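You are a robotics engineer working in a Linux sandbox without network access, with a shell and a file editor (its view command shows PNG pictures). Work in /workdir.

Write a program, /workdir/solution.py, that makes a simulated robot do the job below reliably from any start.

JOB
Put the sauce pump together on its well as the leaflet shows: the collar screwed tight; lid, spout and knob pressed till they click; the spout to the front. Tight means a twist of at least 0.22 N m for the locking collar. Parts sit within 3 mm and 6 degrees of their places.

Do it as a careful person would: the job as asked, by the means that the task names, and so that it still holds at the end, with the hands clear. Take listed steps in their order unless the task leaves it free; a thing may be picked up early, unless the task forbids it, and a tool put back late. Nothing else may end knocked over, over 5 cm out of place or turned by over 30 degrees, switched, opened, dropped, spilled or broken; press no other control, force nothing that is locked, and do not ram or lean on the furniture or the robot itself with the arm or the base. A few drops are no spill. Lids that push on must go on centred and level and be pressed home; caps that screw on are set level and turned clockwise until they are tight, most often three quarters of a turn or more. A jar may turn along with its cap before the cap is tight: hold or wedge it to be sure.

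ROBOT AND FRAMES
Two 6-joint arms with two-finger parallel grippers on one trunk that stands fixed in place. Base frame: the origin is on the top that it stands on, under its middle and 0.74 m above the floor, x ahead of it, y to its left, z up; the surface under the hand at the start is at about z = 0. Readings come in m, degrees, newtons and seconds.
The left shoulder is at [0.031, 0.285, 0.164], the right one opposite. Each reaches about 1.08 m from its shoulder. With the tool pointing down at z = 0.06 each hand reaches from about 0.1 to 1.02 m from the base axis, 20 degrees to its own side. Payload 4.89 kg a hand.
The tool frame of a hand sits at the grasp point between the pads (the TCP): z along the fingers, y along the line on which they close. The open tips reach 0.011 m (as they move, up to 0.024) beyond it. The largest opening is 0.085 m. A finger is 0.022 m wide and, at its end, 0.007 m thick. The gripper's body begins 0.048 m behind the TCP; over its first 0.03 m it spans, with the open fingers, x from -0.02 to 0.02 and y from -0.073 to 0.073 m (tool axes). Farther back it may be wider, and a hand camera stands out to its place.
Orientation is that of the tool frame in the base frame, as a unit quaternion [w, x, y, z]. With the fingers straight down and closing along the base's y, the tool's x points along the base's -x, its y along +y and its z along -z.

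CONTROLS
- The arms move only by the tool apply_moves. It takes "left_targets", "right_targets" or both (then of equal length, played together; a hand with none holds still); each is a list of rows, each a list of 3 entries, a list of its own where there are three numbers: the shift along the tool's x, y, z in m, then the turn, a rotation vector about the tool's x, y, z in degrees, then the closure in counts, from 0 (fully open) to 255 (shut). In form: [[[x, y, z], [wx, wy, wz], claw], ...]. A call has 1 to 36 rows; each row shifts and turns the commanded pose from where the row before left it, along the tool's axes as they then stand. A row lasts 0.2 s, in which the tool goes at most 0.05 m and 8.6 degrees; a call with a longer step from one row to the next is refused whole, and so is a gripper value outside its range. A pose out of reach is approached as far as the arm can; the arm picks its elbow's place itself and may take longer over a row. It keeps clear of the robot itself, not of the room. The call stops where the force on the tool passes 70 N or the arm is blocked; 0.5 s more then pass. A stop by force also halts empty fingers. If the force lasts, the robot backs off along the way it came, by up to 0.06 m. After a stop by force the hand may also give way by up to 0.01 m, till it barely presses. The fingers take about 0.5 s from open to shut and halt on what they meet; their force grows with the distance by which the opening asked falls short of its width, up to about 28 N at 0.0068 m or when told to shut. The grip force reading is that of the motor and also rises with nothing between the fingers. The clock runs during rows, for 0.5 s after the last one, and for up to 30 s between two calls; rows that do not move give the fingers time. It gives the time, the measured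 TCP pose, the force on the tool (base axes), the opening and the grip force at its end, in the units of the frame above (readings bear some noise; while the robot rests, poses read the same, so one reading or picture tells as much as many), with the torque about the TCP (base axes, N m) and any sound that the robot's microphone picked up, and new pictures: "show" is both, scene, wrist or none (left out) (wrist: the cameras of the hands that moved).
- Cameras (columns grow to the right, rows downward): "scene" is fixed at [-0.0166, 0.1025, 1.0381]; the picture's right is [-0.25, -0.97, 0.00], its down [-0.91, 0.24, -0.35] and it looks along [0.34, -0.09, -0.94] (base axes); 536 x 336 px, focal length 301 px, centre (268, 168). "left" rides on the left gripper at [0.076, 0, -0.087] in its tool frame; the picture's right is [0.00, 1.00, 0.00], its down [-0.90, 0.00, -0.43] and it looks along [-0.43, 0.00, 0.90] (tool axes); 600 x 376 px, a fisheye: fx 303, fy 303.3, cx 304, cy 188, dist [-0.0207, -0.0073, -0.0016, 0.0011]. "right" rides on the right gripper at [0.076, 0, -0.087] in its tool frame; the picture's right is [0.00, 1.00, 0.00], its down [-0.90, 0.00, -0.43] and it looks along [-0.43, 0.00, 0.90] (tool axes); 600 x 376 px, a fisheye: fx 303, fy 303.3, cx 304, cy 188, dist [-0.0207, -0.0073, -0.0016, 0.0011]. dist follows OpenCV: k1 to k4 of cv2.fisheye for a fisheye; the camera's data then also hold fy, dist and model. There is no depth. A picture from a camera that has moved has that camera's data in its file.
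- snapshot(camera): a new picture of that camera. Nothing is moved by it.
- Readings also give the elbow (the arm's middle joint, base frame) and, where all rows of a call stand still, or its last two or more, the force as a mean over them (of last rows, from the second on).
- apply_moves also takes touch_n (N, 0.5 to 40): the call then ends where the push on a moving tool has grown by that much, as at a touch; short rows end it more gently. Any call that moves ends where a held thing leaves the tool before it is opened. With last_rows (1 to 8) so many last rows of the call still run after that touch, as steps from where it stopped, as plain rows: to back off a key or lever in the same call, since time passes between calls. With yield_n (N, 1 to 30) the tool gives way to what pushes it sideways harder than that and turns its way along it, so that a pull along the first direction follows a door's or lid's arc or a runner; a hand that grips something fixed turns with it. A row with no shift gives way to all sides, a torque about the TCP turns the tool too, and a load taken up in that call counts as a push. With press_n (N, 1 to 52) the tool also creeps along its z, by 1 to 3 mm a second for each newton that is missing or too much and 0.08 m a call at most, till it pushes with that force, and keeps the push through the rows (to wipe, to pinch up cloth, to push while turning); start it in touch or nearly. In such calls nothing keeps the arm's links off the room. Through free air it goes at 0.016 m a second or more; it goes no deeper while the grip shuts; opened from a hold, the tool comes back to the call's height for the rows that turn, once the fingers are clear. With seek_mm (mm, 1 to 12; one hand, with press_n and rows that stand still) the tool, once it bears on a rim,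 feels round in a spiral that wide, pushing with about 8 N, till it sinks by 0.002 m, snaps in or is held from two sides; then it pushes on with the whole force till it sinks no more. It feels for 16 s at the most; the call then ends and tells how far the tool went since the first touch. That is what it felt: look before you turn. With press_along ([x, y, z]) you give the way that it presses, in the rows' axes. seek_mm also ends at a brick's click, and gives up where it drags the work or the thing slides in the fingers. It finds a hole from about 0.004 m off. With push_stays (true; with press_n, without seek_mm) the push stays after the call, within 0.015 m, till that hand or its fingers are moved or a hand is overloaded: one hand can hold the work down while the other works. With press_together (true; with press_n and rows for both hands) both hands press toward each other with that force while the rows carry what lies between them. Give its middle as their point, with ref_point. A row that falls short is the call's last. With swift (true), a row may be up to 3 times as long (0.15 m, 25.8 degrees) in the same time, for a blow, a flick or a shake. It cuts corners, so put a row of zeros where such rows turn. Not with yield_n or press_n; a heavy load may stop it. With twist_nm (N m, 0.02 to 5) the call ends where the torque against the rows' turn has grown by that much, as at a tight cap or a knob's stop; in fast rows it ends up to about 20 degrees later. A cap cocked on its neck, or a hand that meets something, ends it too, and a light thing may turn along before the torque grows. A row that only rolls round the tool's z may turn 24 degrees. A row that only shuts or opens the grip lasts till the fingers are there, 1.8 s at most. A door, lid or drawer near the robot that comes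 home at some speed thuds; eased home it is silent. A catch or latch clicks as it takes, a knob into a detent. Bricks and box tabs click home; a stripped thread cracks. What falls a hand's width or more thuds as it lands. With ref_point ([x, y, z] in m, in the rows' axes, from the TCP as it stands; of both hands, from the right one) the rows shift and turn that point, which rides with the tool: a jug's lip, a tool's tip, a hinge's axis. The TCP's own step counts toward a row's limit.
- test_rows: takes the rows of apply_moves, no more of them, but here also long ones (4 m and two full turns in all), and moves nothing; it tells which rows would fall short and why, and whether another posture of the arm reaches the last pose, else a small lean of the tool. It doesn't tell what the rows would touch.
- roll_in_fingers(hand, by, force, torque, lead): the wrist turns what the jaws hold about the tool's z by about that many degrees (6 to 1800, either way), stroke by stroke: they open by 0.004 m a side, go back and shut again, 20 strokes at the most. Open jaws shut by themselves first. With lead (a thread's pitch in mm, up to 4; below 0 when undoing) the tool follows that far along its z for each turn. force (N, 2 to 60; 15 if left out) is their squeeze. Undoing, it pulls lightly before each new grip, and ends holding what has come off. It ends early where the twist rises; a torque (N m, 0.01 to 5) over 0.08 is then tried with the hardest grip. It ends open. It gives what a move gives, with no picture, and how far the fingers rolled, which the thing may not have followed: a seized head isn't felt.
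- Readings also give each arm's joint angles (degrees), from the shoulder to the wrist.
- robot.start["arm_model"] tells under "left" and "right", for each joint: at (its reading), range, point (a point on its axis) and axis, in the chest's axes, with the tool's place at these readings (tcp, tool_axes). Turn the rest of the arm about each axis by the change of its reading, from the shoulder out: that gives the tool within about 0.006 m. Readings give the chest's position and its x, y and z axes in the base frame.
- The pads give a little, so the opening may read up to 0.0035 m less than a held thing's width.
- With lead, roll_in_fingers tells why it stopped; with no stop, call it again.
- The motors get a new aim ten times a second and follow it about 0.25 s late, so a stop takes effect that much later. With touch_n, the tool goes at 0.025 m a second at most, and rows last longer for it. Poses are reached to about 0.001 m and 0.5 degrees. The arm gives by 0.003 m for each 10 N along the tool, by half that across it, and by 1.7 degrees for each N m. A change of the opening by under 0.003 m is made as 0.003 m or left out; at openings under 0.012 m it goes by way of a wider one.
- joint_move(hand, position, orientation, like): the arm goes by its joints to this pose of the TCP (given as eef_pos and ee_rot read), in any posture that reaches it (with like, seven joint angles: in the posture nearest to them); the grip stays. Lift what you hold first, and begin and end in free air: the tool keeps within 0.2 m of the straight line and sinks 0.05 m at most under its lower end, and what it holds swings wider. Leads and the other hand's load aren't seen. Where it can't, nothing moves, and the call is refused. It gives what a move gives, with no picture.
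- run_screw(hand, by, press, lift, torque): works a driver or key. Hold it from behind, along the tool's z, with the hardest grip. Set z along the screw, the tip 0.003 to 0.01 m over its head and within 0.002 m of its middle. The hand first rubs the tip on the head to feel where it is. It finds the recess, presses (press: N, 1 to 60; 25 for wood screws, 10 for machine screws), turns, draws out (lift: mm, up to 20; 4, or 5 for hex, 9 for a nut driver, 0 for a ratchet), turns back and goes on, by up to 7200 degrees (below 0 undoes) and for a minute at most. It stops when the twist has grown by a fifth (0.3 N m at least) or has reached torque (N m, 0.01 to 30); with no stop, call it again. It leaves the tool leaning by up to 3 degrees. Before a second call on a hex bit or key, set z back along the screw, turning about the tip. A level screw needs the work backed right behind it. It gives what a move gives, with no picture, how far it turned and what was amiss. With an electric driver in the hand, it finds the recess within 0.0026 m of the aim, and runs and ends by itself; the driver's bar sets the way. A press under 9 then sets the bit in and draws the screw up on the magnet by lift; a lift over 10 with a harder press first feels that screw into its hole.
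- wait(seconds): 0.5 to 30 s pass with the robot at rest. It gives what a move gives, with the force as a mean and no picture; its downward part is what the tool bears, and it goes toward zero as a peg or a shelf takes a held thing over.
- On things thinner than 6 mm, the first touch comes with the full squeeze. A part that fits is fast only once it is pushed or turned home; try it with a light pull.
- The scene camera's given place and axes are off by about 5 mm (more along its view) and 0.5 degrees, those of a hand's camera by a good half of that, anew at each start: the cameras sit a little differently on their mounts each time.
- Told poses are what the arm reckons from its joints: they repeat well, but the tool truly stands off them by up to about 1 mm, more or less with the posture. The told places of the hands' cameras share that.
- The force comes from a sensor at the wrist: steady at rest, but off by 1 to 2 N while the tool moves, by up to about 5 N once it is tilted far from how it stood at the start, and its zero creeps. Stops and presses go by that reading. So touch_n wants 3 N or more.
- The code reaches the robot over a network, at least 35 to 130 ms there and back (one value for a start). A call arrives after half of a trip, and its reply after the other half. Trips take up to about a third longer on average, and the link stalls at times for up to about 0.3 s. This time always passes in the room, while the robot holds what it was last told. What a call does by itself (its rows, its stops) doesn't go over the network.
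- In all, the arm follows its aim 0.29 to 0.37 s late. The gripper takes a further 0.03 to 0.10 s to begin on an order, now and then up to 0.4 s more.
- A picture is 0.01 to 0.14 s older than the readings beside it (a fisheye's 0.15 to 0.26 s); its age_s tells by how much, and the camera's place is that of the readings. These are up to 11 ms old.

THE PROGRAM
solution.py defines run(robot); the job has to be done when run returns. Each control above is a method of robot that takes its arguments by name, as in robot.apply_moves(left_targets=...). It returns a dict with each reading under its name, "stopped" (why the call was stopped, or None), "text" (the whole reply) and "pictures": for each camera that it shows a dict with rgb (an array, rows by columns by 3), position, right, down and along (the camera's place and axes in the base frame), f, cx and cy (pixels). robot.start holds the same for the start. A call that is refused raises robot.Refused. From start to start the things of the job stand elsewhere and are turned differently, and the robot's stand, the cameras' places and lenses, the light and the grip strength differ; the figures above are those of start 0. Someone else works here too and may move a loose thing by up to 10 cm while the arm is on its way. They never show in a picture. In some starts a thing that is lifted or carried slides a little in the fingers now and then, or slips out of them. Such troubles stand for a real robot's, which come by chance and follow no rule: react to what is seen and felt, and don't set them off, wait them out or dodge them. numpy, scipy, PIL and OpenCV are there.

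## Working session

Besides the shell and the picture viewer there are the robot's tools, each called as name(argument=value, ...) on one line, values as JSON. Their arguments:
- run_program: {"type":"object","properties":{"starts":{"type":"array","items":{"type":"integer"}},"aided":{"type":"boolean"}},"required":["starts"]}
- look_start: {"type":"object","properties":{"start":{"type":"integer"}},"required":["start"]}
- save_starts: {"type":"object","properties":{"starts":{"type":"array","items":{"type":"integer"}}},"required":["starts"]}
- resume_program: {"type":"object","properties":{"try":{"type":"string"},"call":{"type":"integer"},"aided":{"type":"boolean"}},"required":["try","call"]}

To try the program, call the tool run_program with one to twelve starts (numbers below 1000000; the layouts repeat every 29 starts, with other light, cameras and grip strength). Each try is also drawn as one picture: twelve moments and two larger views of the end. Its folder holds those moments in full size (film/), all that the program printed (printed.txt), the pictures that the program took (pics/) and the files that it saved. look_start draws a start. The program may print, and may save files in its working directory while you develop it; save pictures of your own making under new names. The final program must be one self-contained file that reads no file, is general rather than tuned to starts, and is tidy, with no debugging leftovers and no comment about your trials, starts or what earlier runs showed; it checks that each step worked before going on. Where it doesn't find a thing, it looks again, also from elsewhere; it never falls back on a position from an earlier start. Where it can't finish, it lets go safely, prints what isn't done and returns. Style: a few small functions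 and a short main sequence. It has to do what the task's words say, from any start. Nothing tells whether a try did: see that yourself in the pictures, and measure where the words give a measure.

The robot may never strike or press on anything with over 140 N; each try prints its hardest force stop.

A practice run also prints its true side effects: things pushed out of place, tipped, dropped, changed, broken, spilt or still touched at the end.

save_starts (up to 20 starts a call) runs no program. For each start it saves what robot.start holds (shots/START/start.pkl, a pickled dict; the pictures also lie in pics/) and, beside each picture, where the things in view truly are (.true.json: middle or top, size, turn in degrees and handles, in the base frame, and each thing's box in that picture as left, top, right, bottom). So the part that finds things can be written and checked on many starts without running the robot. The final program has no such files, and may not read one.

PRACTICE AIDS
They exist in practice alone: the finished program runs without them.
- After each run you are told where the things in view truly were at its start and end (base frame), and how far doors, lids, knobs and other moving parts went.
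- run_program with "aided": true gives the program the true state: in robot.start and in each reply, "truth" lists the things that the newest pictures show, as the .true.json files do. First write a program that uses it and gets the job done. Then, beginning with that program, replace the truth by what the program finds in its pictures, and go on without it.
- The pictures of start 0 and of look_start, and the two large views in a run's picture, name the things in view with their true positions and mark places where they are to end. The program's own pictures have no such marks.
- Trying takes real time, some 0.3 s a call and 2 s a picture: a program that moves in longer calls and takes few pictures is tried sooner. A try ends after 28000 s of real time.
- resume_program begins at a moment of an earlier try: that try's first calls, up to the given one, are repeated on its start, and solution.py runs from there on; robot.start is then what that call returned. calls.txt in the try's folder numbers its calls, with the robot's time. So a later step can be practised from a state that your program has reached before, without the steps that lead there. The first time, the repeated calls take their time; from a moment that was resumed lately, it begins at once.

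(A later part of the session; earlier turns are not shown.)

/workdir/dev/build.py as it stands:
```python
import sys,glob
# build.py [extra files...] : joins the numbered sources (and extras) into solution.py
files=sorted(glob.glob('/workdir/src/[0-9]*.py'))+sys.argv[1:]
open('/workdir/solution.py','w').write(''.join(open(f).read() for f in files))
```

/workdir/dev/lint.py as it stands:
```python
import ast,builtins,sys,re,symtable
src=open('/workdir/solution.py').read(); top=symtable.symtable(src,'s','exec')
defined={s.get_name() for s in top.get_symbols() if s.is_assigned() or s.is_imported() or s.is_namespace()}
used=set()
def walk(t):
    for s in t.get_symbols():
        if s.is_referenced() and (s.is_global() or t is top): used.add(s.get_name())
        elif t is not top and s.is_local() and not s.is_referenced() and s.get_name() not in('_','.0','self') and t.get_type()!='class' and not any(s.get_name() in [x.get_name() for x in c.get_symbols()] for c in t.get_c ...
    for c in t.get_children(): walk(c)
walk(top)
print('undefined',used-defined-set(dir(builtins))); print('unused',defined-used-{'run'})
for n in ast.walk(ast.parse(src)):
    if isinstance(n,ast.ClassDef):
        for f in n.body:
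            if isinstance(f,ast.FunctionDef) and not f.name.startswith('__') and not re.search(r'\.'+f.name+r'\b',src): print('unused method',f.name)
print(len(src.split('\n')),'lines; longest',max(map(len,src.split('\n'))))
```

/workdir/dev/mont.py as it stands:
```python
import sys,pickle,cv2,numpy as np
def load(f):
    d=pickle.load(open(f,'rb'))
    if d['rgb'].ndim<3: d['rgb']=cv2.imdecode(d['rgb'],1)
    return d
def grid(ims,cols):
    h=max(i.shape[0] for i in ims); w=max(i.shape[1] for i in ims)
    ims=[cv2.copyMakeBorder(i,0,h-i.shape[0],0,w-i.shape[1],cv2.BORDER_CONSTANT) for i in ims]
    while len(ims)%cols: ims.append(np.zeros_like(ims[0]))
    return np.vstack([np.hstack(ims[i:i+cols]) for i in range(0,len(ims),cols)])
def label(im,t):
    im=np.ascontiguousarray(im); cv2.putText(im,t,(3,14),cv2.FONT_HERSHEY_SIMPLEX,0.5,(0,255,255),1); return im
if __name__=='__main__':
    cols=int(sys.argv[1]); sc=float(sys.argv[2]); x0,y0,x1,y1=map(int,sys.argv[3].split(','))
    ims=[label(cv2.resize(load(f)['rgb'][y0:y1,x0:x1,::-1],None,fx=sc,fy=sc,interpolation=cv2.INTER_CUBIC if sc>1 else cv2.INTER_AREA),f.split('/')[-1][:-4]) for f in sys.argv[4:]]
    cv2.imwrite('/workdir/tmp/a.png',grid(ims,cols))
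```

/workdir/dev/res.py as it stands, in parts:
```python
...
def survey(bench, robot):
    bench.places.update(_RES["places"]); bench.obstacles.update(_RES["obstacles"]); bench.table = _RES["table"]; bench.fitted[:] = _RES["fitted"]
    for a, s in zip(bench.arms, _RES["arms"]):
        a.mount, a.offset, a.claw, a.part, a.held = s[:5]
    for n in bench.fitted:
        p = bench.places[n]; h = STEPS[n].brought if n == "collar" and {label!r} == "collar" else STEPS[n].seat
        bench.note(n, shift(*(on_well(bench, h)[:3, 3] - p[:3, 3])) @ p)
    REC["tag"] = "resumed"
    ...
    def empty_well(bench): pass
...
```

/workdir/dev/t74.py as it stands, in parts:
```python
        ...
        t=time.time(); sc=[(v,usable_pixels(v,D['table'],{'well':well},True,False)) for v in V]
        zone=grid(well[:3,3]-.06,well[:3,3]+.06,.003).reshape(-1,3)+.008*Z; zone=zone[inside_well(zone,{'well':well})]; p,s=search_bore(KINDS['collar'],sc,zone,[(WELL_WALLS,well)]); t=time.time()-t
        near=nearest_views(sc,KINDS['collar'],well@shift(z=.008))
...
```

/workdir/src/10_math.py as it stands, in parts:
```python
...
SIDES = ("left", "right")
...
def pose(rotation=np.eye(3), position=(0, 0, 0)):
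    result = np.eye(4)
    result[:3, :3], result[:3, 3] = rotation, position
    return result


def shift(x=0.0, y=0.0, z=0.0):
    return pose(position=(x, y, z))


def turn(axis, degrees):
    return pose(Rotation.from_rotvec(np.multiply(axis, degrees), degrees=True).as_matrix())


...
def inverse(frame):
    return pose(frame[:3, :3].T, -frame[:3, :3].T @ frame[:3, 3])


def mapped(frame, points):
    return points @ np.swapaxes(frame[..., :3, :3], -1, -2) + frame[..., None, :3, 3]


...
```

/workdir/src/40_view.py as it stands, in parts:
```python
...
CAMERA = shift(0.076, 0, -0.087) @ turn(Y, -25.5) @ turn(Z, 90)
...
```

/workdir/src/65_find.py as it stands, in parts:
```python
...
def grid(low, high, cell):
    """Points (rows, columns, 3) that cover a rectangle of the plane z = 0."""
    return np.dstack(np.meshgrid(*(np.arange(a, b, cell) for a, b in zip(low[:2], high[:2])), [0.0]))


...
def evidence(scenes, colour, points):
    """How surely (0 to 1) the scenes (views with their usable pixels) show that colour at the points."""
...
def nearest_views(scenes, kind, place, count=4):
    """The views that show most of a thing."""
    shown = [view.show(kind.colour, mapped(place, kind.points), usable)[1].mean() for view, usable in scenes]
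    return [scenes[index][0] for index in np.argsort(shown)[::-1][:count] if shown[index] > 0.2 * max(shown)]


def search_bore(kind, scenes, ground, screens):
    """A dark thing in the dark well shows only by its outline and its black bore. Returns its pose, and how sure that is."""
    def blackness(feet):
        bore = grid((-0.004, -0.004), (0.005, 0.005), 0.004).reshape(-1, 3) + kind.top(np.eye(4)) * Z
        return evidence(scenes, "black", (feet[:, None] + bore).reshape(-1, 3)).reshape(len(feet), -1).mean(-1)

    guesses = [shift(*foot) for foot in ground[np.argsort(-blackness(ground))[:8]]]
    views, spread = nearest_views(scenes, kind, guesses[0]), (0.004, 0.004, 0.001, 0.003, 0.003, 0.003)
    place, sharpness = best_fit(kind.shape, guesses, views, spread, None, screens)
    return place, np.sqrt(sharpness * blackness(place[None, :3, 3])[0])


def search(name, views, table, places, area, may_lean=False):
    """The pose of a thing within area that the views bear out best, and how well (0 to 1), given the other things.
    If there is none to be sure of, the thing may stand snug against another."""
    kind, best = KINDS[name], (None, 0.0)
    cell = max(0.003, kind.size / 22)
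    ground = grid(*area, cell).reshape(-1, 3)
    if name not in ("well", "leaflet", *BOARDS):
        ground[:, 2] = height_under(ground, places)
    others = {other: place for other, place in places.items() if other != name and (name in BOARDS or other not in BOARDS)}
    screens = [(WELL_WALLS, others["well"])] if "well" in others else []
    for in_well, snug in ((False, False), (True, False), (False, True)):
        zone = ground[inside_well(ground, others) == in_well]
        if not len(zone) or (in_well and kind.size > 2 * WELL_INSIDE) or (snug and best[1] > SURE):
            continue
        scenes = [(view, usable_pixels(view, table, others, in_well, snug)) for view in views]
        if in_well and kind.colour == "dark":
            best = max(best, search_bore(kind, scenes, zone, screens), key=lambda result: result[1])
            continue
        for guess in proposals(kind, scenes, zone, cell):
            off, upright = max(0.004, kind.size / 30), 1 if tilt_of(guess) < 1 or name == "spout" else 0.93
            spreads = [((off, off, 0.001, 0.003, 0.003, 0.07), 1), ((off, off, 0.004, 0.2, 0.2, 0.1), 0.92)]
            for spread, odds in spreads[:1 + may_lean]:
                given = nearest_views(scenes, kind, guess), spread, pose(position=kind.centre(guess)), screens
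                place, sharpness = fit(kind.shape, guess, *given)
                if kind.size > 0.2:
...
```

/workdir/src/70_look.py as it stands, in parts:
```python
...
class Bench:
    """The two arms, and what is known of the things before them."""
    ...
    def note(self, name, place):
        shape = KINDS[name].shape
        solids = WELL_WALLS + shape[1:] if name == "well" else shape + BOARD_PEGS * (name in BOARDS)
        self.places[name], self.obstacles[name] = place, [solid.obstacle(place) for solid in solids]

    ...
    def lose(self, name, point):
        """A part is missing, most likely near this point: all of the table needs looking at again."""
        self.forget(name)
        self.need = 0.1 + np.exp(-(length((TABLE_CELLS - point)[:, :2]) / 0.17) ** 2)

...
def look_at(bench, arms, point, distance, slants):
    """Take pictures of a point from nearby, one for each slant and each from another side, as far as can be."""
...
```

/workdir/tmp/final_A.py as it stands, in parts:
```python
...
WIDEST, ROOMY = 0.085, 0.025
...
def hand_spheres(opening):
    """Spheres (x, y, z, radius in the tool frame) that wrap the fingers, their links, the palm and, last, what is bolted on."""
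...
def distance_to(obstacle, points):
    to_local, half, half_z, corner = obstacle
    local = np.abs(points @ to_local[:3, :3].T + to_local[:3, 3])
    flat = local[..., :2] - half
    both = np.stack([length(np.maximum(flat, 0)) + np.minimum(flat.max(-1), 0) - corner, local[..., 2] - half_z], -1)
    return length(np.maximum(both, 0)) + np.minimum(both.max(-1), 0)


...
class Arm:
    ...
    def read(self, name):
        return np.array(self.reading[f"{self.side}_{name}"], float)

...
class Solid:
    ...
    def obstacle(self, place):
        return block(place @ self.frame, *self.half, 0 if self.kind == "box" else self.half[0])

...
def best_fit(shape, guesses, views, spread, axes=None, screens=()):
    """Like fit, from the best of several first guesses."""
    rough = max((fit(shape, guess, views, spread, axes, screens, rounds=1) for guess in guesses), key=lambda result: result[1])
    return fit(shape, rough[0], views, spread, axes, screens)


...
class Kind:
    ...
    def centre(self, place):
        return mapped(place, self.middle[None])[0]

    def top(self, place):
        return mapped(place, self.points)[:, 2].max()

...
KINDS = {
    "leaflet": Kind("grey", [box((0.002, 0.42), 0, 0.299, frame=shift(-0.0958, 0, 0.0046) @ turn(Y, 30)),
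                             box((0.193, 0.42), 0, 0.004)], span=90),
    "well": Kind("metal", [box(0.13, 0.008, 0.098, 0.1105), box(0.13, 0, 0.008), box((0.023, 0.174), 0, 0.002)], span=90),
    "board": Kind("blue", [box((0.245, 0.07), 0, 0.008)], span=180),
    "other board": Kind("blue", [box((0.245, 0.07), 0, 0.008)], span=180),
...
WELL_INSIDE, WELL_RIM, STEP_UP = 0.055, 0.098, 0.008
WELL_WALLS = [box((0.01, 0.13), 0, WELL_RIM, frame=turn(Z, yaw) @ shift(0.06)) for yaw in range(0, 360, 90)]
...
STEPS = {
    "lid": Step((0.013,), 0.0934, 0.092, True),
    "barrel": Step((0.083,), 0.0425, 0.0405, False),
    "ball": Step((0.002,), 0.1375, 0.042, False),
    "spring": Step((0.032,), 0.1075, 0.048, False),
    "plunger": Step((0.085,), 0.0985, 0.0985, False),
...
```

```bash
cd /workdir && python3 - <<'EOF'
s=open('src/65_find.py').read(); a=s.index('def search_bore'); b=s.index('def search(name')
s=s[:a]+'''def search_bore(kind, scenes, ground, well):
    """A dark thing in the dark well shows only by its outline and its black bore. Returns its pose, and how sure that is."""
    def blackness(feet):
        bore = grid((-0.004, -0.004), (0.005, 0.005), 0.004).reshape(-1, 3) + kind.top(np.eye(4)) * Z
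        fits_in = np.abs(mapped(inverse(well), feet)).max(-1) < WELL_INSIDE - kind.width / 2 + 0.003
        return fits_in * evidence(scenes, "black", (feet[:, None] + bore).reshape(-1, 3)).reshape(len(feet), -1).mean(-1)

    guesses = [shift(*foot) for foot in ground[np.argsort(-blackness(ground))[:8]]]
    views, spread = nearest_views(scenes, kind, guesses[0]), (0.004, 0.004, 0.001, 0.003, 0.003, 0.003)
    place, sharpness = best_fit(kind.shape, guesses, views, spread, None, [(WELL_WALLS, well)])
    return place, np.sqrt(sharpness * blackness(place[None, :3, 3])[0])


'''+s[b:]
s=s.replace('search_bore(kind, scenes, zone, screens)','search_bore(kind, scenes, zone, others["well"])')
open('src/65_find.py','w').write(s)
s=open('dev/t74.py').read().replace("[(WELL_WALLS,well)])","well)"); open('dev/t74.py','w').write(s)
EOF
(python3 dev/t74.py 050_start159 050_start161 050_start163 050_start166 044_start127 044_start128 > tmp/o1.txt 2>&1 &); python3 dev/t74.py 050_start160 050_start162 050_start164 050_start170 044_start129 044_start141 | cut -c1-110; sleep 4; cat tmp/o1.txt | cut -c1-110; ls runs/050_start162/state* runs/050_start166/state*; grep -n "STATE" runs/050_start162/log.txt runs/050_start166/log.txt runs/050_start163/log.txt
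```

```text
050_start160 4 [270.  20.  21.] 0.0 [277.  -7.  20.] 0.0 true [[0.306, -0.309, 0.013]] 0.6s
050_start160 4 [288.  63.  20.] 0.11 [282.  71.  20.] 0.15 true [[0.306, -0.309, 0.013]] 0.6s
050_start160 4 [339.  74.  20.] 0.0 [323.  45.  21.] 0.18 true [[0.306, -0.309, 0.013]] 0.3s
050_start162 4 [342. 120.  21.] 0.05 [328. 116.  20.] 0.0 true [[0.342, -0.224, 0.013]] 0.5s
050_start162 4 [336. 116.  20.] 0.0 [339. 118.  20.] 0.13 true [[0.342, -0.224, 0.013]] 0.4s
050_start162 4 [352. 168.  21.] 0.0 [341. 138.  21.] 0.25 true [[0.342, -0.224, 0.013]] 0.3s
050_start164 4 [347.  38.  20.] 0.0 [268.  -1.  21.] 0.0 true [[0.433, 0.003, 0.013]] 0.4s
050_start164 4 [341.  65.  21.] 0.17 [327.  75.  20.] 0.06 true [[0.433, 0.003, 0.013]] 0.3s
050_start164 4 [317.  19.  20.] 0.12 [346.  50.  21.] 0.0 true [[0.433, 0.003, 0.013]] 0.5s
050_start170 4 [321. 135.  21.] 0.09 [321. 134.  21.] 0.0 true [[0.213, 0.064, 0.013]] 0.3s
050_start170 4 [337. 161.  20.] 0.0 [323. 160.  20.] 0.13 true [[0.213, 0.064, 0.013]] 0.6s
050_start170 4 [341. 176.  20.] 0.25 [358. 169.  21.] 0.0 true [[0.213, 0.064, 0.013]] 0.3s
044_start129 4 [278. -17.  21.] 0.0 [279. -70.  20.] 0.0 true [[0.198, -0.084, 0.013]] 0.3s
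044_start141 4 [333. 144.  22.] 0.09 [333. 156.  21.] 0.17 true [[0.213, 0.064, 0.013]] 0.5s
050_start159 4 [263.  97.  21.] 0.0 [269.  -5.  20.] 0.0 true [[0.254, -0.072, 0.018]] 0.5s
050_start159 4 [317.  57.  20.] 0.58 [316.  57.  21.] 0.57 true [[0.317, 0.057, 0.021]] 1.0s
050_start159 4 [316.  57.  19.] 0.33 [316.  57.  20.] 0.29 true [[0.317, 0.057, 0.021]] 1.0s
050_start161 4 [ 230. -228.   21.] 0.08 [ 224. -227.   20.] 0.14 true [[0.118, -0.239, 0.013]] 0.5s
050_start161 4 [ 299. -190.   21.] 0.0 [ 299. -190.   20.] 0.0 true [[0.118, -0.239, 0.013]] 0.4s
050_start161 4 [ 274. -187.   21.] 0.55 [ 274. -188.   20.] 0.62 true [[0.275, -0.188, 0.021]] 0.4s
050_start163 4 [278.  80.  21.] 0.0 [269.  -2.  21.] 0.0 true [[0.166, -0.21, 0.013]] 0.3s
050_start163 4 [313.  60.  20.] 0.49 [312.  60.  19.] 0.49 true [[0.312, 0.06, 0.021]] 0.3s
050_start166 4 [282.  35.  21.] 0.0 [266. -44.  20.] 0.0 true [[0.113, -0.242, 0.013]] 0.5s
050_start166 4 [312.  11.  21.] 0.0 [313.  12.  21.] 0.0 true [[0.113, -0.242, 0.013]] 0.4s
050_start166 4 [330.  11.  20.] 0.52 [329.  10.  21.] 0.56 true [[0.331, 0.01, 0.021]] 0.3s
044_start127 4 [226.  89.  20.] 0.0 [231.  76.  21.] 0.0 true [[0.369, -0.047, 0.013]] 0.6s
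044_start128 4 [278. -21.  20.] 0.06 [ 266. -101.   21.] 0.0 true [[0.108, 0.031, 0.013]] 0.5s
runs/050_start162/state_survey.pkl
runs/050_start166/state_survey.pkl
runs/050_start162/log.txt:38:  259 STATE survey call 33 MB 415
runs/050_start162/log.txt:103:  572 STATE survey call 88 MB 425
runs/050_start162/log.txt:192:  939 STATE survey call 161 MB 456
runs/050_start166/log.txt:38:  251 STATE survey call 33 MB 417
runs/050_start166/log.txt:103:  551 STATE survey call 88 MB 435
runs/050_start166/log.txt:251: 1174 STATE survey call 209 MB 583
runs/050_start163/log.txt:38:  284 STATE survey call 33 MB 428
runs/050_start163/log.txt:167:  962 STATE survey call 139 MB 577
runs/050_start163/log.txt:280: 1391 STATE survey call 234 MB 581
```

```bash
cd /workdir && cat > tmp/xe.py <<'EOF'

def run(robot):
    bench = Bench(robot); survey(bench, robot)
    if "collar" not in bench.places:
        bench.lose("collar", bench.places["well"][:3, 3])
        views = look_at(bench, bench.arms, bench.places["well"][:3, 3] + WELL_RIM * Z, 0.2, (12, 40, 20))
        place, score = search("collar", views, bench.table, bench.places, bench.table); print(score); bench.note("collar", place)
    empty_well(bench)
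    print({n: np.round(1000 * KINDS[n].centre(bench.places[n])) for n in ("collar", "ring")})
EOF
python3 dev/res.py 050_start162 survey tmp/xe.py; sed -n 163,167p runs/050_start162/calls.txt
```

```text
call 161 []
163 538.1 s snapshot
164 545.2 s apply_moves
165 545.3 s snapshot
166 576.9 s apply_moves
167 579.0 s apply_moves
```

resume_program(try="050_start162", call=165, aided=true)

```text
start 162: the program ran to its end; ended at 713 s after 54 calls; force stops 0; side effects: none; picture: runs/051_start162/film.png
truly, at the start (base frame, m): pump barrel middle [0.382, 0.347, 0.048], turned -130.0 degrees; valve ball middle [0.195, 0.305, 0.008], turned -160.0 degrees; pump spring middle [0.282, 0.524, 0.025], turned 54.0 degrees; pump plunger middle [0.253, 0.454, 0.061], turned -95.0 degrees; portion ring middle [0.184, 0.149, 0.008], turned 86.0 degrees; well lid middle [0.419, -0.06, 0.017], turned -92.0 degrees; locking collar middle [0.342, -0.224, 0.013], turned -71.0 degrees; spout head middle [0.091, -0.111, 0.01], turned 117.0 degrees; pump knob middle [0.429, 0.063, 0.013], turned 121.0 degrees; leaflet middle [0.579, 0.247, 0.133], turned -92.0 degrees; drying board middle [0.253, -0.11, 0.011], turned -90.0 degrees
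truly, at the end (base frame, m): pump barrel middle [0.382, 0.347, 0.048], turned -130.0 degrees; pump spring middle [0.401, 0.56, 0.025], turned -26.0 degrees; pump plunger middle [0.253, 0.454, 0.061], turned -95.0 degrees; portion ring middle [0.44, -0.319, 0.008], turned 93.0 degrees; well lid middle [0.419, -0.06, 0.017], turned -92.0 degrees; locking collar middle [0.342, -0.224, 0.013], turned -71.0 degrees; spout head middle [0.091, -0.111, 0.01], turned 117.0 degrees; pump knob middle [0.429, 0.063, 0.013], turned 121.0 degrees; drying board middle [0.253, -0.11, 0.011], turned -90.0 degrees
T#171 the hand met something on its way to the ring
Trying again: the hand met something on its way to the ring.
T#189 neither hand can take the ring
Trying again: neither hand can take the ring.
{'collar': array([ 345., -224.,   13.]), 'ring': array([ 440., -320.,    8.])}
```

```bash
cd /workdir && python3 dev/res.py 050_start166 survey tmp/xe.py
```

```text
call 209 []
```

resume_program(try="050_start166", call=213, aided=true)

```text
start 166: the program ran to its end; ended at 900 s after 55 calls; force stops 0; side effects: none; picture: runs/052_start166/film.png
truly, at the start (base frame, m): pump barrel middle [0.333, 0.165, 0.048], turned -57.0 degrees; valve ball middle [0.449, -0.008, 0.008], turned 97.0 degrees; pump spring middle [0.442, 0.173, 0.025], turned 106.0 degrees; pump plunger middle [0.191, 0.324, 0.061], turned -105.0 degrees; portion ring middle [0.294, -0.168, 0.013], turned -102.0 degrees; well lid middle [0.407, -0.255, 0.017], turned -77.0 degrees; locking collar middle [0.113, -0.242, 0.013], turned -114.0 degrees; spout head middle [0.303, -0.451, 0.01], turned 136.0 degrees; pump knob middle [0.189, -0.09, 0.013], turned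 -167.0 degrees; leaflet middle [0.608, 0.0, 0.133], turned -87.0 degrees; drying board middle [0.253, -0.26, 0.011], turned -90.0 degrees
truly, at the end (base frame, m): pump plunger middle [0.191, 0.324, 0.061], turned -105.0 degrees; portion ring middle [0.294, -0.168, 0.013], turned -102.0 degrees; well lid middle [0.407, -0.255, 0.017], turned -77.0 degrees; locking collar middle [0.441, -0.562, 0.013], turned 153.0 degrees; spout head middle [0.303, -0.451, 0.01], turned 136.0 degrees; pump knob middle [0.401, 0.319, 0.013], turned -47.0 degrees; drying board middle [0.253, -0.26, 0.011], turned -90.0 degrees
0.5494784029854148
T#226 the hand met something on its way to the collar
Trying again: the hand met something on its way to the collar.
T#241 neither hand can take the collar
Trying again: neither hand can take the collar.
{'collar': array([ 440., -560.,   15.]), 'ring': array([ 293., -166.,   15.])}
```

```bash
cd /workdir && python3 dev/build.py && cp solution.py tmp/final_B.py && cp -r src /tmp/src_B && python3 dev/lint.py | tail -3 && (timeout 200 python3 dev/blind.py 6 7 > tmp/o1.txt 2>&1 &) ; timeout 200 python3 dev/blind.py 22 23; sleep 5; cat tmp/o1.txt; pkill -f blind.py; md5sum solution.py
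```

```text
undefined {'self', 'place'}
unused set()
1733 lines; longest 141
22 56s 356 ok {'aside ring': 1} 
6 50s 334 ok  
bc531be8956bc9d1fc4e1dd5fd590a25  solution.py
```

run_program(starts=[1008,1009,1010,1011,1012,1013,1014,1015])

```text
start 1008: the program ran to its end; ended at 950 s after 399 calls; force stops 0; side effects: none; picture: runs/053_start1008/film.png
truly, at the start (base frame, m): pump barrel middle [0.373, 0.323, 0.048], turned 64.0 degrees; valve ball middle [0.32, 0.457, 0.008], turned -102.0 degrees; pump spring middle [0.108, 0.266, 0.025], turned 15.0 degrees; pump plunger middle [0.287, 0.392, 0.061], turned -97.0 degrees; portion ring middle [0.137, 0.019, 0.008], turned -136.0 degrees; well lid middle [0.401, -0.112, 0.017], turned 6.0 degrees; locking collar middle [0.166, -0.066, 0.013], turned -57.0 degrees; spout head middle [0.312, -0.335, 0.01], turned 62.0 degrees; pump knob middle [0.442, -0.286, 0.013], turned 63.0 degrees; leaflet middle [0.609, 0.082, 0.133], turned -88.0 degrees
truly, at the end (base frame, m): pump plunger middle [0.308, 0.049, 0.151], turned 1.0 degrees; portion ring middle [0.308, 0.05, 0.147], turned -151.0 degrees; well lid middle [0.308, 0.05, 0.109], turned 0.0 degrees; locking collar middle [0.308, 0.05, 0.127], turned -66.0 degrees; spout head middle [0.266, 0.049, 0.209], turned -89.0 degrees; pump knob middle [0.308, 0.049, 0.235], turned 124.0 degrees; leaflet middle [0.609, 0.082, 0.133], turned -88.0 degrees; drying board middle [0.276, 0.303, 0.012], turned -97.0 degrees; drying board middle [0.253, -0.21, 0.011], turned -90.0 degrees
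The pump is put together.

start 1009: the program ran to its end; ended at 920 s after 401 calls; force stops 0; side effects: none; picture: runs/053_start1009/film.png
truly, at the start (base frame, m): pump barrel middle [0.182, -0.213, 0.048], turned 106.0 degrees; valve ball middle [0.394, -0.018, 0.016], turned -47.0 degrees; pump spring middle [0.359, 0.237, 0.025], turned -157.0 degrees; pump plunger middle [0.372, 0.142, 0.061], turned -90.0 degrees; portion ring middle [0.326, -0.434, 0.008], turned 144.0 degrees; well lid middle [0.375, -0.288, 0.017], turned 93.0 degrees; locking collar middle [0.428, -0.453, 0.013], turned 140.0 degrees; spout head middle [0.156, -0.592, 0.01], turned 92.0 degrees; pump knob middle [0.264, -0.015, 0.013], turned 14.0 degrees; leaflet middle [0.573, -0.186, 0.133], turned -90.0 degrees; drying board middle [0.371, 0.052, 0.012], turned -90.0 degrees
truly, at the end (base frame, m): pump plunger middle [0.308, -0.15, 0.151], turned -75.0 degrees; portion ring middle [0.308, -0.15, 0.147], turned 140.0 degrees; well lid middle [0.308, -0.15, 0.109], turned 90.0 degrees; locking collar middle [0.308, -0.15, 0.127], turned 168.0 degrees; spout head middle [0.265, -0.15, 0.209], turned -89.0 degrees; pump knob middle [0.308, -0.15, 0.235], turned 15.0 degrees; leaflet middle [0.573, -0.186, 0.133], turned -90.0 degrees; drying board middle [0.371, 0.052, 0.012], turned -90.0 degrees; drying board middle [0.253, -0.41, 0.011], turned -90.0 degrees
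The pump is put together.

start 1010: the program ran to its end; ended at 974 s after 405 calls; force stops 0; side effects: none; picture: runs/053_start1010/film.png
truly, at the start (base frame, m): pump barrel middle [0.171, 0.25, 0.018], turned 96.0 degrees; valve ball middle [0.156, 0.155, 0.008], turned 99.0 degrees; pump spring middle [0.373, 0.299, 0.025], turned -150.0 degrees; pump plunger middle [0.27, 0.462, 0.061], turned -95.0 degrees; portion ring middle [0.399, 0.027, 0.008], turned -114.0 degrees; well lid middle [0.409, -0.152, 0.017], turned 11.0 degrees; locking collar middle [0.149, 0.002, 0.017], turned -168.0 degrees; spout head middle [0.198, -0.247, 0.028], turned -1.0 degrees; pump knob middle [0.037, -0.116, 0.013], turned -143.0 degrees; leaflet middle [0.551, 0.183, 0.133], turned -90.0 degrees; drying board middle [0.201, -0.113, 0.011], turned -91.0 degrees
truly, at the end (base frame, m): pump plunger middle [0.258, 0.15, 0.152], turned -57.0 degrees; portion ring middle [0.258, 0.15, 0.149], turned -99.0 degrees; well lid middle [0.258, 0.15, 0.11], turned 90.0 degrees; locking collar middle [0.258, 0.15, 0.129], turned -177.0 degrees; spout head middle [0.215, 0.15, 0.211], turned -90.0 degrees; pump knob middle [0.258, 0.15, 0.236], turned 82.0 degrees; drying board middle [0.262, 0.372, 0.012], turned -95.0 degrees; leaflet middle [0.551, 0.183, 0.133], turned -90.0 degrees; drying board middle [0.201, -0.113, 0.011], turned -91.0 degrees
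The pump is put together.

start 1011: the program ran to its end; ended at 1076 s after 448 calls; force stops 0; side effects: none; picture: runs/053_start1011/film.png
truly, at the start (base frame, m): pump barrel middle [0.342, 0.242, 0.048], turned 162.0 degrees; valve ball middle [0.357, 0.048, 0.008], turned -51.0 degrees; pump spring middle [0.381, 0.42, 0.011], turned -10.0 degrees; pump plunger middle [0.336, 0.524, 0.061], turned -100.0 degrees; portion ring middle [0.319, 0.149, 0.016], turned -46.0 degrees; well lid middle [0.425, -0.145, 0.017], turned -121.0 degrees; locking collar middle [0.213, 0.064, 0.013], turned 111.0 degrees; spout head middle [0.108, 0.053, 0.01], turned 64.0 degrees; pump knob middle [0.05, -0.185, 0.013], turned 117.0 degrees; leaflet middle [0.555, 0.227, 0.133], turned -91.0 degrees; drying board middle [0.253, -0.11, 0.011], turned -90.0 degrees; drying board middle [0.32, 0.436, 0.012], turned -100.0 degrees
truly, at the end (base frame, m): pump plunger middle [0.309, 0.15, 0.151], turned -101.0 degrees; portion ring middle [0.308, 0.15, 0.147], turned -47.0 degrees; well lid middle [0.308, 0.15, 0.109], turned -90.0 degrees; locking collar middle [0.308, 0.15, 0.127], turned 114.0 degrees; spout head middle [0.266, 0.15, 0.21], turned -90.0 degrees; pump knob middle [0.309, 0.15, 0.235], turned 132.0 degrees; drying board middle [0.32, 0.436, 0.012], turned -100.0 degrees; leaflet middle [0.555, 0.227, 0.133], turned -91.0 degrees; drying board middle [0.253, -0.11, 0.011], turned -90.0 degrees
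Trying again: the spring had to be gripped anew.
The pump is put together.

start 1012: the program ran to its end; ended at 1028 s after 425 calls; force stops 0; side effects: none; picture: runs/053_start1012/film.png
truly, at the start (base frame, m): pump barrel middle [0.186, 0.229, 0.048], turned 24.0 degrees; valve ball middle [0.169, 0.167, 0.008], turned -87.0 degrees; pump spring middle [0.471, 0.321, 0.012], turned -36.0 degrees; pump plunger middle [0.37, 0.42, 0.061], turned -70.0 degrees; portion ring middle [0.336, -0.278, 0.008], turned -155.0 degrees; well lid middle [0.392, 0.007, 0.017], turned -170.0 degrees; locking collar middle [0.359, -0.143, 0.013], turned -180.0 degrees; spout head middle [0.174, -0.229, 0.01], turned 60.0 degrees; pump knob middle [0.227, 0.053, 0.013], turned 52.0 degrees; leaflet middle [0.6, 0.177, 0.133], turned -87.0 degrees; drying board middle [0.4, 0.336, 0.012], turned -70.0 degrees; drying board middle [0.253, -0.11, 0.011], turned -90.0 degrees
truly, at the end (base frame, m): pump plunger middle [0.308, 0.15, 0.151], turned -40.0 degrees; portion ring middle [0.308, 0.149, 0.147], turned -110.0 degrees; well lid middle [0.308, 0.15, 0.109], turned 180.0 degrees; locking collar middle [0.308, 0.15, 0.127], turned -164.0 degrees; spout head middle [0.266, 0.149, 0.209], turned -90.0 degrees; pump knob middle [0.308, 0.149, 0.235], turned 37.0 degrees; leaflet middle [0.6, 0.177, 0.133], turned -87.0 degrees; drying board middle [0.4, 0.336, 0.012], turned -70.0 degrees; drying board middle [0.253, -0.11, 0.011], turned -90.0 degrees
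Trying again: the spring had to be gripped anew.
The pump is put together.

start 1013: the program ran to its end; ended at 961 s after 408 calls; force stops 0; side effects: none; picture: runs/053_start1013/film.png
truly, at the start (base frame, m): pump barrel middle [0.188, 0.352, 0.048], turned -49.0 degrees; valve ball middle [0.194, 0.218, 0.008], turned 69.0 degrees; pump spring middle [0.154, 0.197, 0.025], turned 80.0 degrees; pump plunger middle [0.297, 0.528, 0.061], turned -88.0 degrees; portion ring middle [0.405, 0.236, 0.008], turned 10.0 degrees; well lid middle [0.409, -0.167, 0.017], turned -125.0 degrees; locking collar middle [0.268, 0.019, 0.019], turned -105.0 degrees; spout head middle [0.122, -0.145, 0.01], turned -112.0 degrees; pump knob middle [0.156, -0.269, 0.013], turned 110.0 degrees; drying board middle [0.301, 0.438, 0.012], turned -88.0 degrees; leaflet middle [0.578, 0.216, 0.133], turned -79.0 degrees; drying board middle [0.253, -0.11, 0.011], turned -90.0 degrees
truly, at the end (base frame, m): pump plunger middle [0.307, 0.15, 0.151], turned -63.0 degrees; portion ring middle [0.307, 0.15, 0.147], turned -4.0 degrees; well lid middle [0.308, 0.15, 0.109], turned -90.0 degrees; locking collar middle [0.308, 0.15, 0.127], turned -116.0 degrees; spout head middle [0.265, 0.15, 0.209], turned -90.0 degrees; pump knob middle [0.307, 0.15, 0.235], turned 170.0 degrees; leaflet middle [0.578, 0.216, 0.133], turned -79.0 degrees; drying board middle [0.253, -0.11, 0.011], turned -90.0 degrees; drying board middle [0.301, 0.438, 0.012], turned -88.0 degrees
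The pump is put together.

start 1014: the program ran to its end; ended at 1079 s after 433 calls; force stops 0; side effects: none; picture: runs/053_start1014/film.png
truly, at the start (base frame, m): pump barrel middle [0.1, -0.034, 0.048], turned 67.0 degrees; valve ball middle [0.294, 0.344, 0.008], turned -41.0 degrees; pump spring middle [0.249, 0.362, 0.025], turned -150.0 degrees; pump plunger middle [0.326, 0.269, 0.061], turned -103.0 degrees; well lid middle [0.386, -0.239, 0.017], turned -83.0 degrees; locking collar middle [0.528, -0.34, 0.013], turned 143.0 degrees; spout head middle [0.322, -0.505, 0.01], turned -172.0 degrees; pump knob middle [0.184, -0.062, 0.013], turned -160.0 degrees; leaflet middle [0.602, -0.049, 0.133], turned -95.0 degrees; drying board middle [0.306, 0.181, 0.012], turned -103.0 degrees
truly, at the end (base frame, m): pump plunger middle [0.307, -0.05, 0.151], turned -115.0 degrees; portion ring middle [0.308, -0.049, 0.147], turned -80.0 degrees; well lid middle [0.308, -0.05, 0.109], turned -90.0 degrees; locking collar middle [0.308, -0.05, 0.127], turned 176.0 degrees; spout head middle [0.265, -0.05, 0.209], turned -90.0 degrees; pump knob middle [0.307, -0.05, 0.235], turned -101.0 degrees; leaflet middle [0.602, -0.049, 0.133], turned -95.0 degrees; drying board middle [0.306, 0.181, 0.012], turned -103.0 degrees; drying board middle [0.253, -0.31, 0.011], turned -90.0 degrees
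Trying again: there is no way to bring the knob to its place.
The pump is put together.

start 1015: the program ran to its end; ended at 985 s after 413 calls; force stops 0; side effects: none; picture: runs/053_start1015/film.png
truly, at the start (base frame, m): pump barrel middle [0.37, 0.299, 0.048], turned 31.0 degrees; pump spring middle [0.366, 0.1, 0.025], turned -179.0 degrees; pump plunger middle [0.136, 0.312, 0.061], turned -58.0 degrees; portion ring middle [0.133, -0.072, 0.008], turned -16.0 degrees; well lid middle [0.394, -0.158, 0.017], turned 53.0 degrees; locking collar middle [0.164, 0.016, 0.013], turned -168.0 degrees; spout head middle [0.329, -0.295, 0.01], turned 76.0 degrees; pump knob middle [0.371, -0.424, 0.013], turned 164.0 degrees; leaflet middle [0.604, -0.02, 0.133], turned -88.0 degrees
truly, at the end (base frame, m): pump plunger middle [0.307, 0.0, 0.151], turned 9.0 degrees; portion ring middle [0.308, 0.0, 0.147], turned -30.0 degrees; well lid middle [0.308, 0.0, 0.109], turned 90.0 degrees; locking collar middle [0.308, 0.0, 0.127], turned -164.0 degrees; spout head middle [0.265, 0.001, 0.209], turned -91.0 degrees; pump knob middle [0.307, 0.0, 0.235], turned -136.0 degrees; leaflet middle [0.604, -0.02, 0.133], turned -88.0 degrees; drying board middle [0.184, 0.236, 0.012], turned -58.0 degrees; drying board middle [0.253, -0.26, 0.011], turned -90.0 degrees
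The pump is put together.
```

View /workdir/runs/053_start1010/film.png

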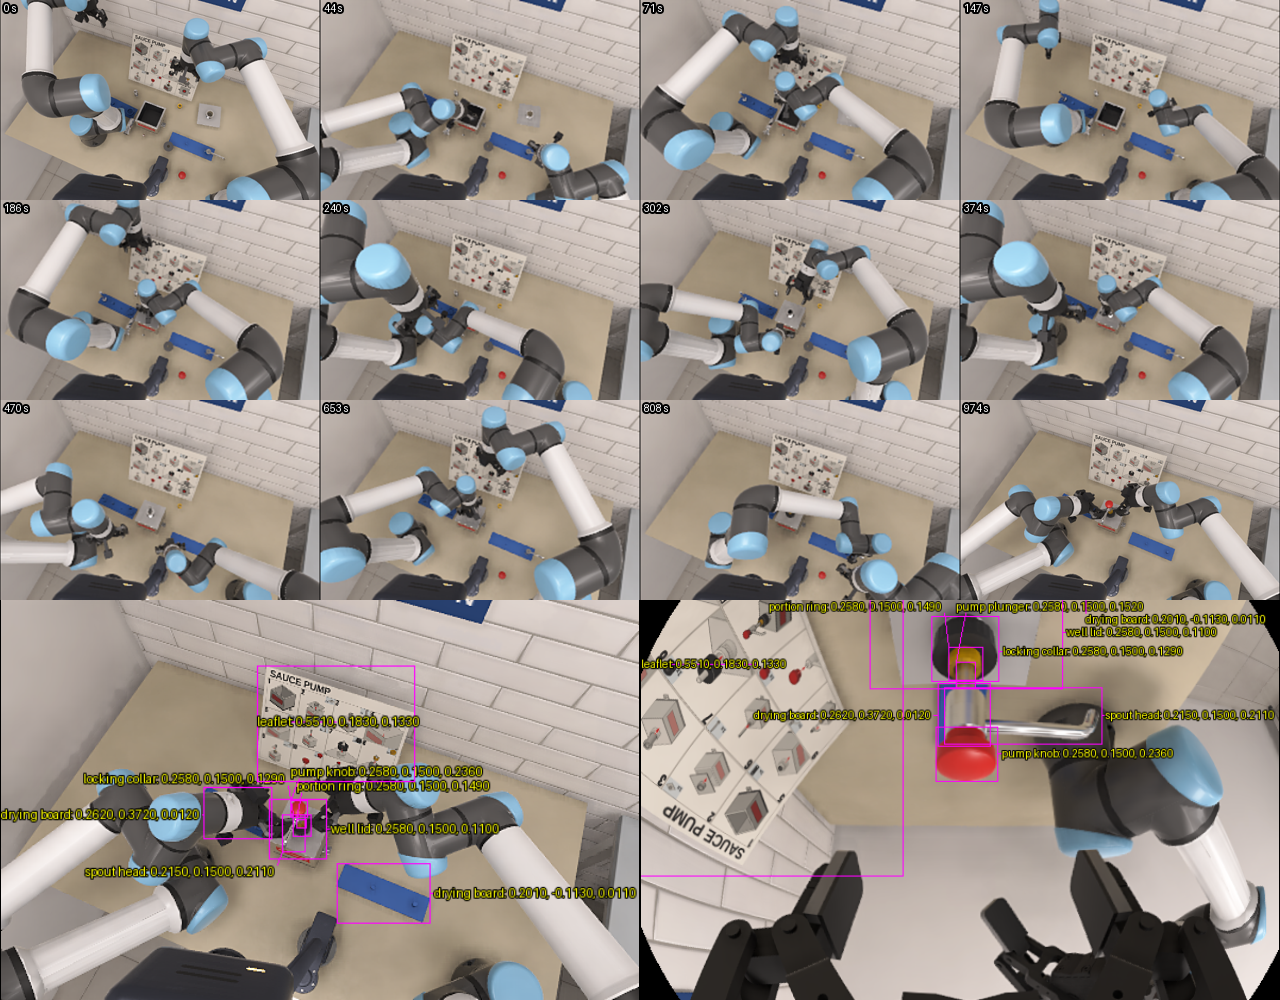

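View /workdir/runs/053_start1014/film.png

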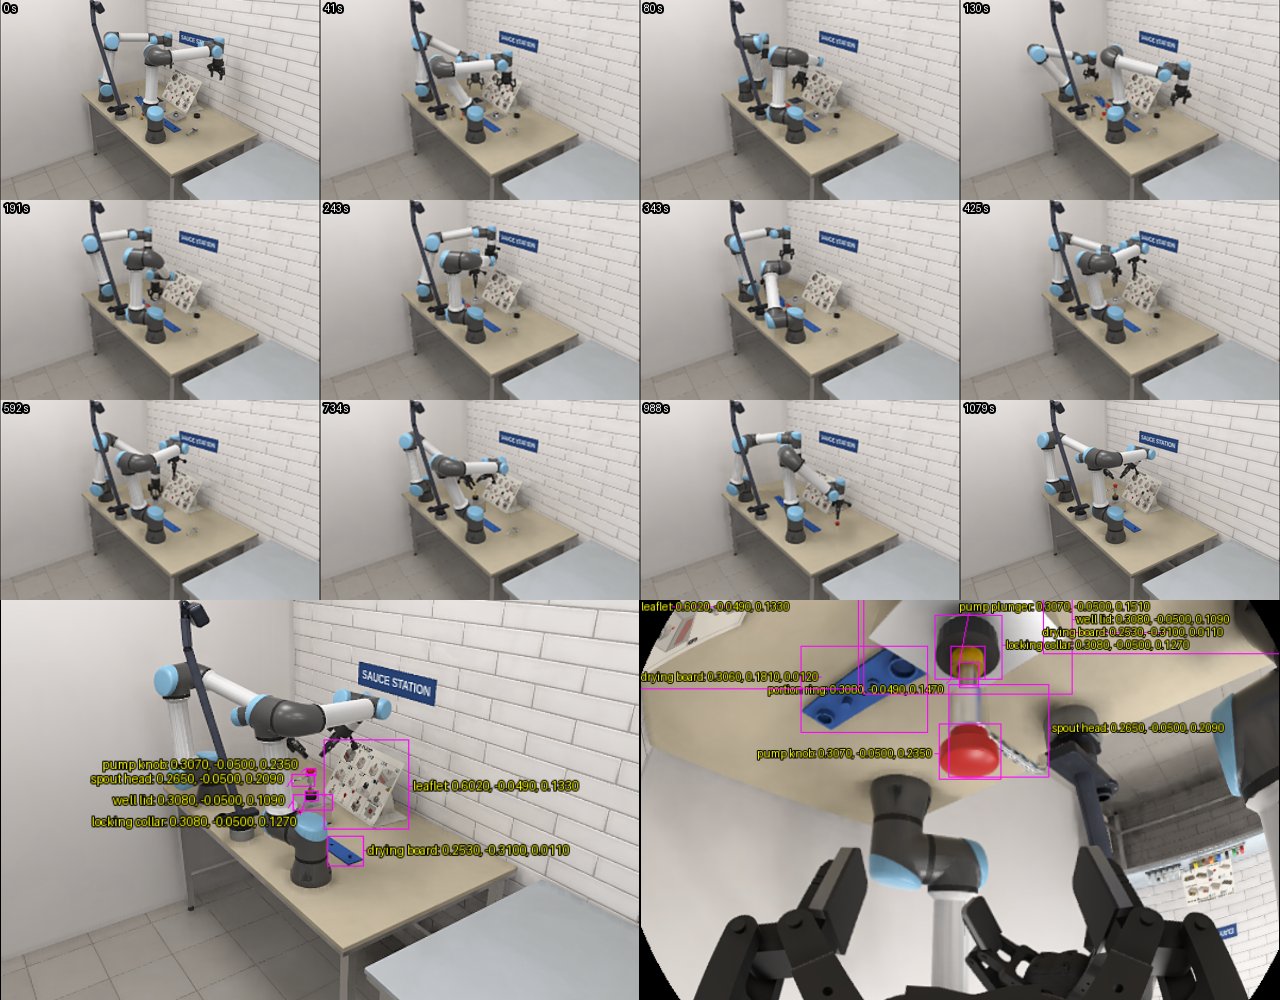

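```bash
cd /workdir && cat > dev/t75.py <<'EOF'
exec(open('/workdir/dev/off.py').read())
for run in sorted(glob.glob('/workdir/runs/049_*')+glob.glob('/workdir/runs/053_*')):
    s=int(run.split('start')[1])%29
    if s==20: continue
    f=[f for f in sorted(glob.glob('/workdir/runs/*/state_survey.pkl')) if int(f.split('start')[1].split('/')[0])%29==s][-1]
    w=pickle.load(open(f,'rb'))['places']['well']
    ob=[x.obstacle(w@shift(z=STEPS[n].seat)@turn(Z,180)) for n in STEPS for x in KINDS[n].shape]; out=[]
    for side in SIDES:
        d=json.load(open(sorted(glob.glob(f'{run}/pics/*_{side}.json'))[-1]))
        T=pose(np.column_stack([d[k] for k in ('right','down','along')]),d['position'])@inverse(CAMERA); h=hand_spheres(WIDEST)
        out.append(round(1000*min((distance_to(o,mapped(T,h[:,:3]))-h[:,3]).min() for o in ob)))
    print(run[-4:],out,end='; ')
EOF
python3 dev/t75.py
```

```text
1000 [85, 85]; 1001 [86, 85]; 1002 [85, 84]; 1003 [85, 85]; 1004 [86, 84]; 1005 [85, 85]; 1007 [86, 86]; 1008 [84, 86]; 1009 [87, 86]; 1010 [84, 86]; 1011 [137, 85]; 1012 [85, 86]; 1013 [86, 86]; 1014 [85, 84]; 1015 [85, 84]; 
```

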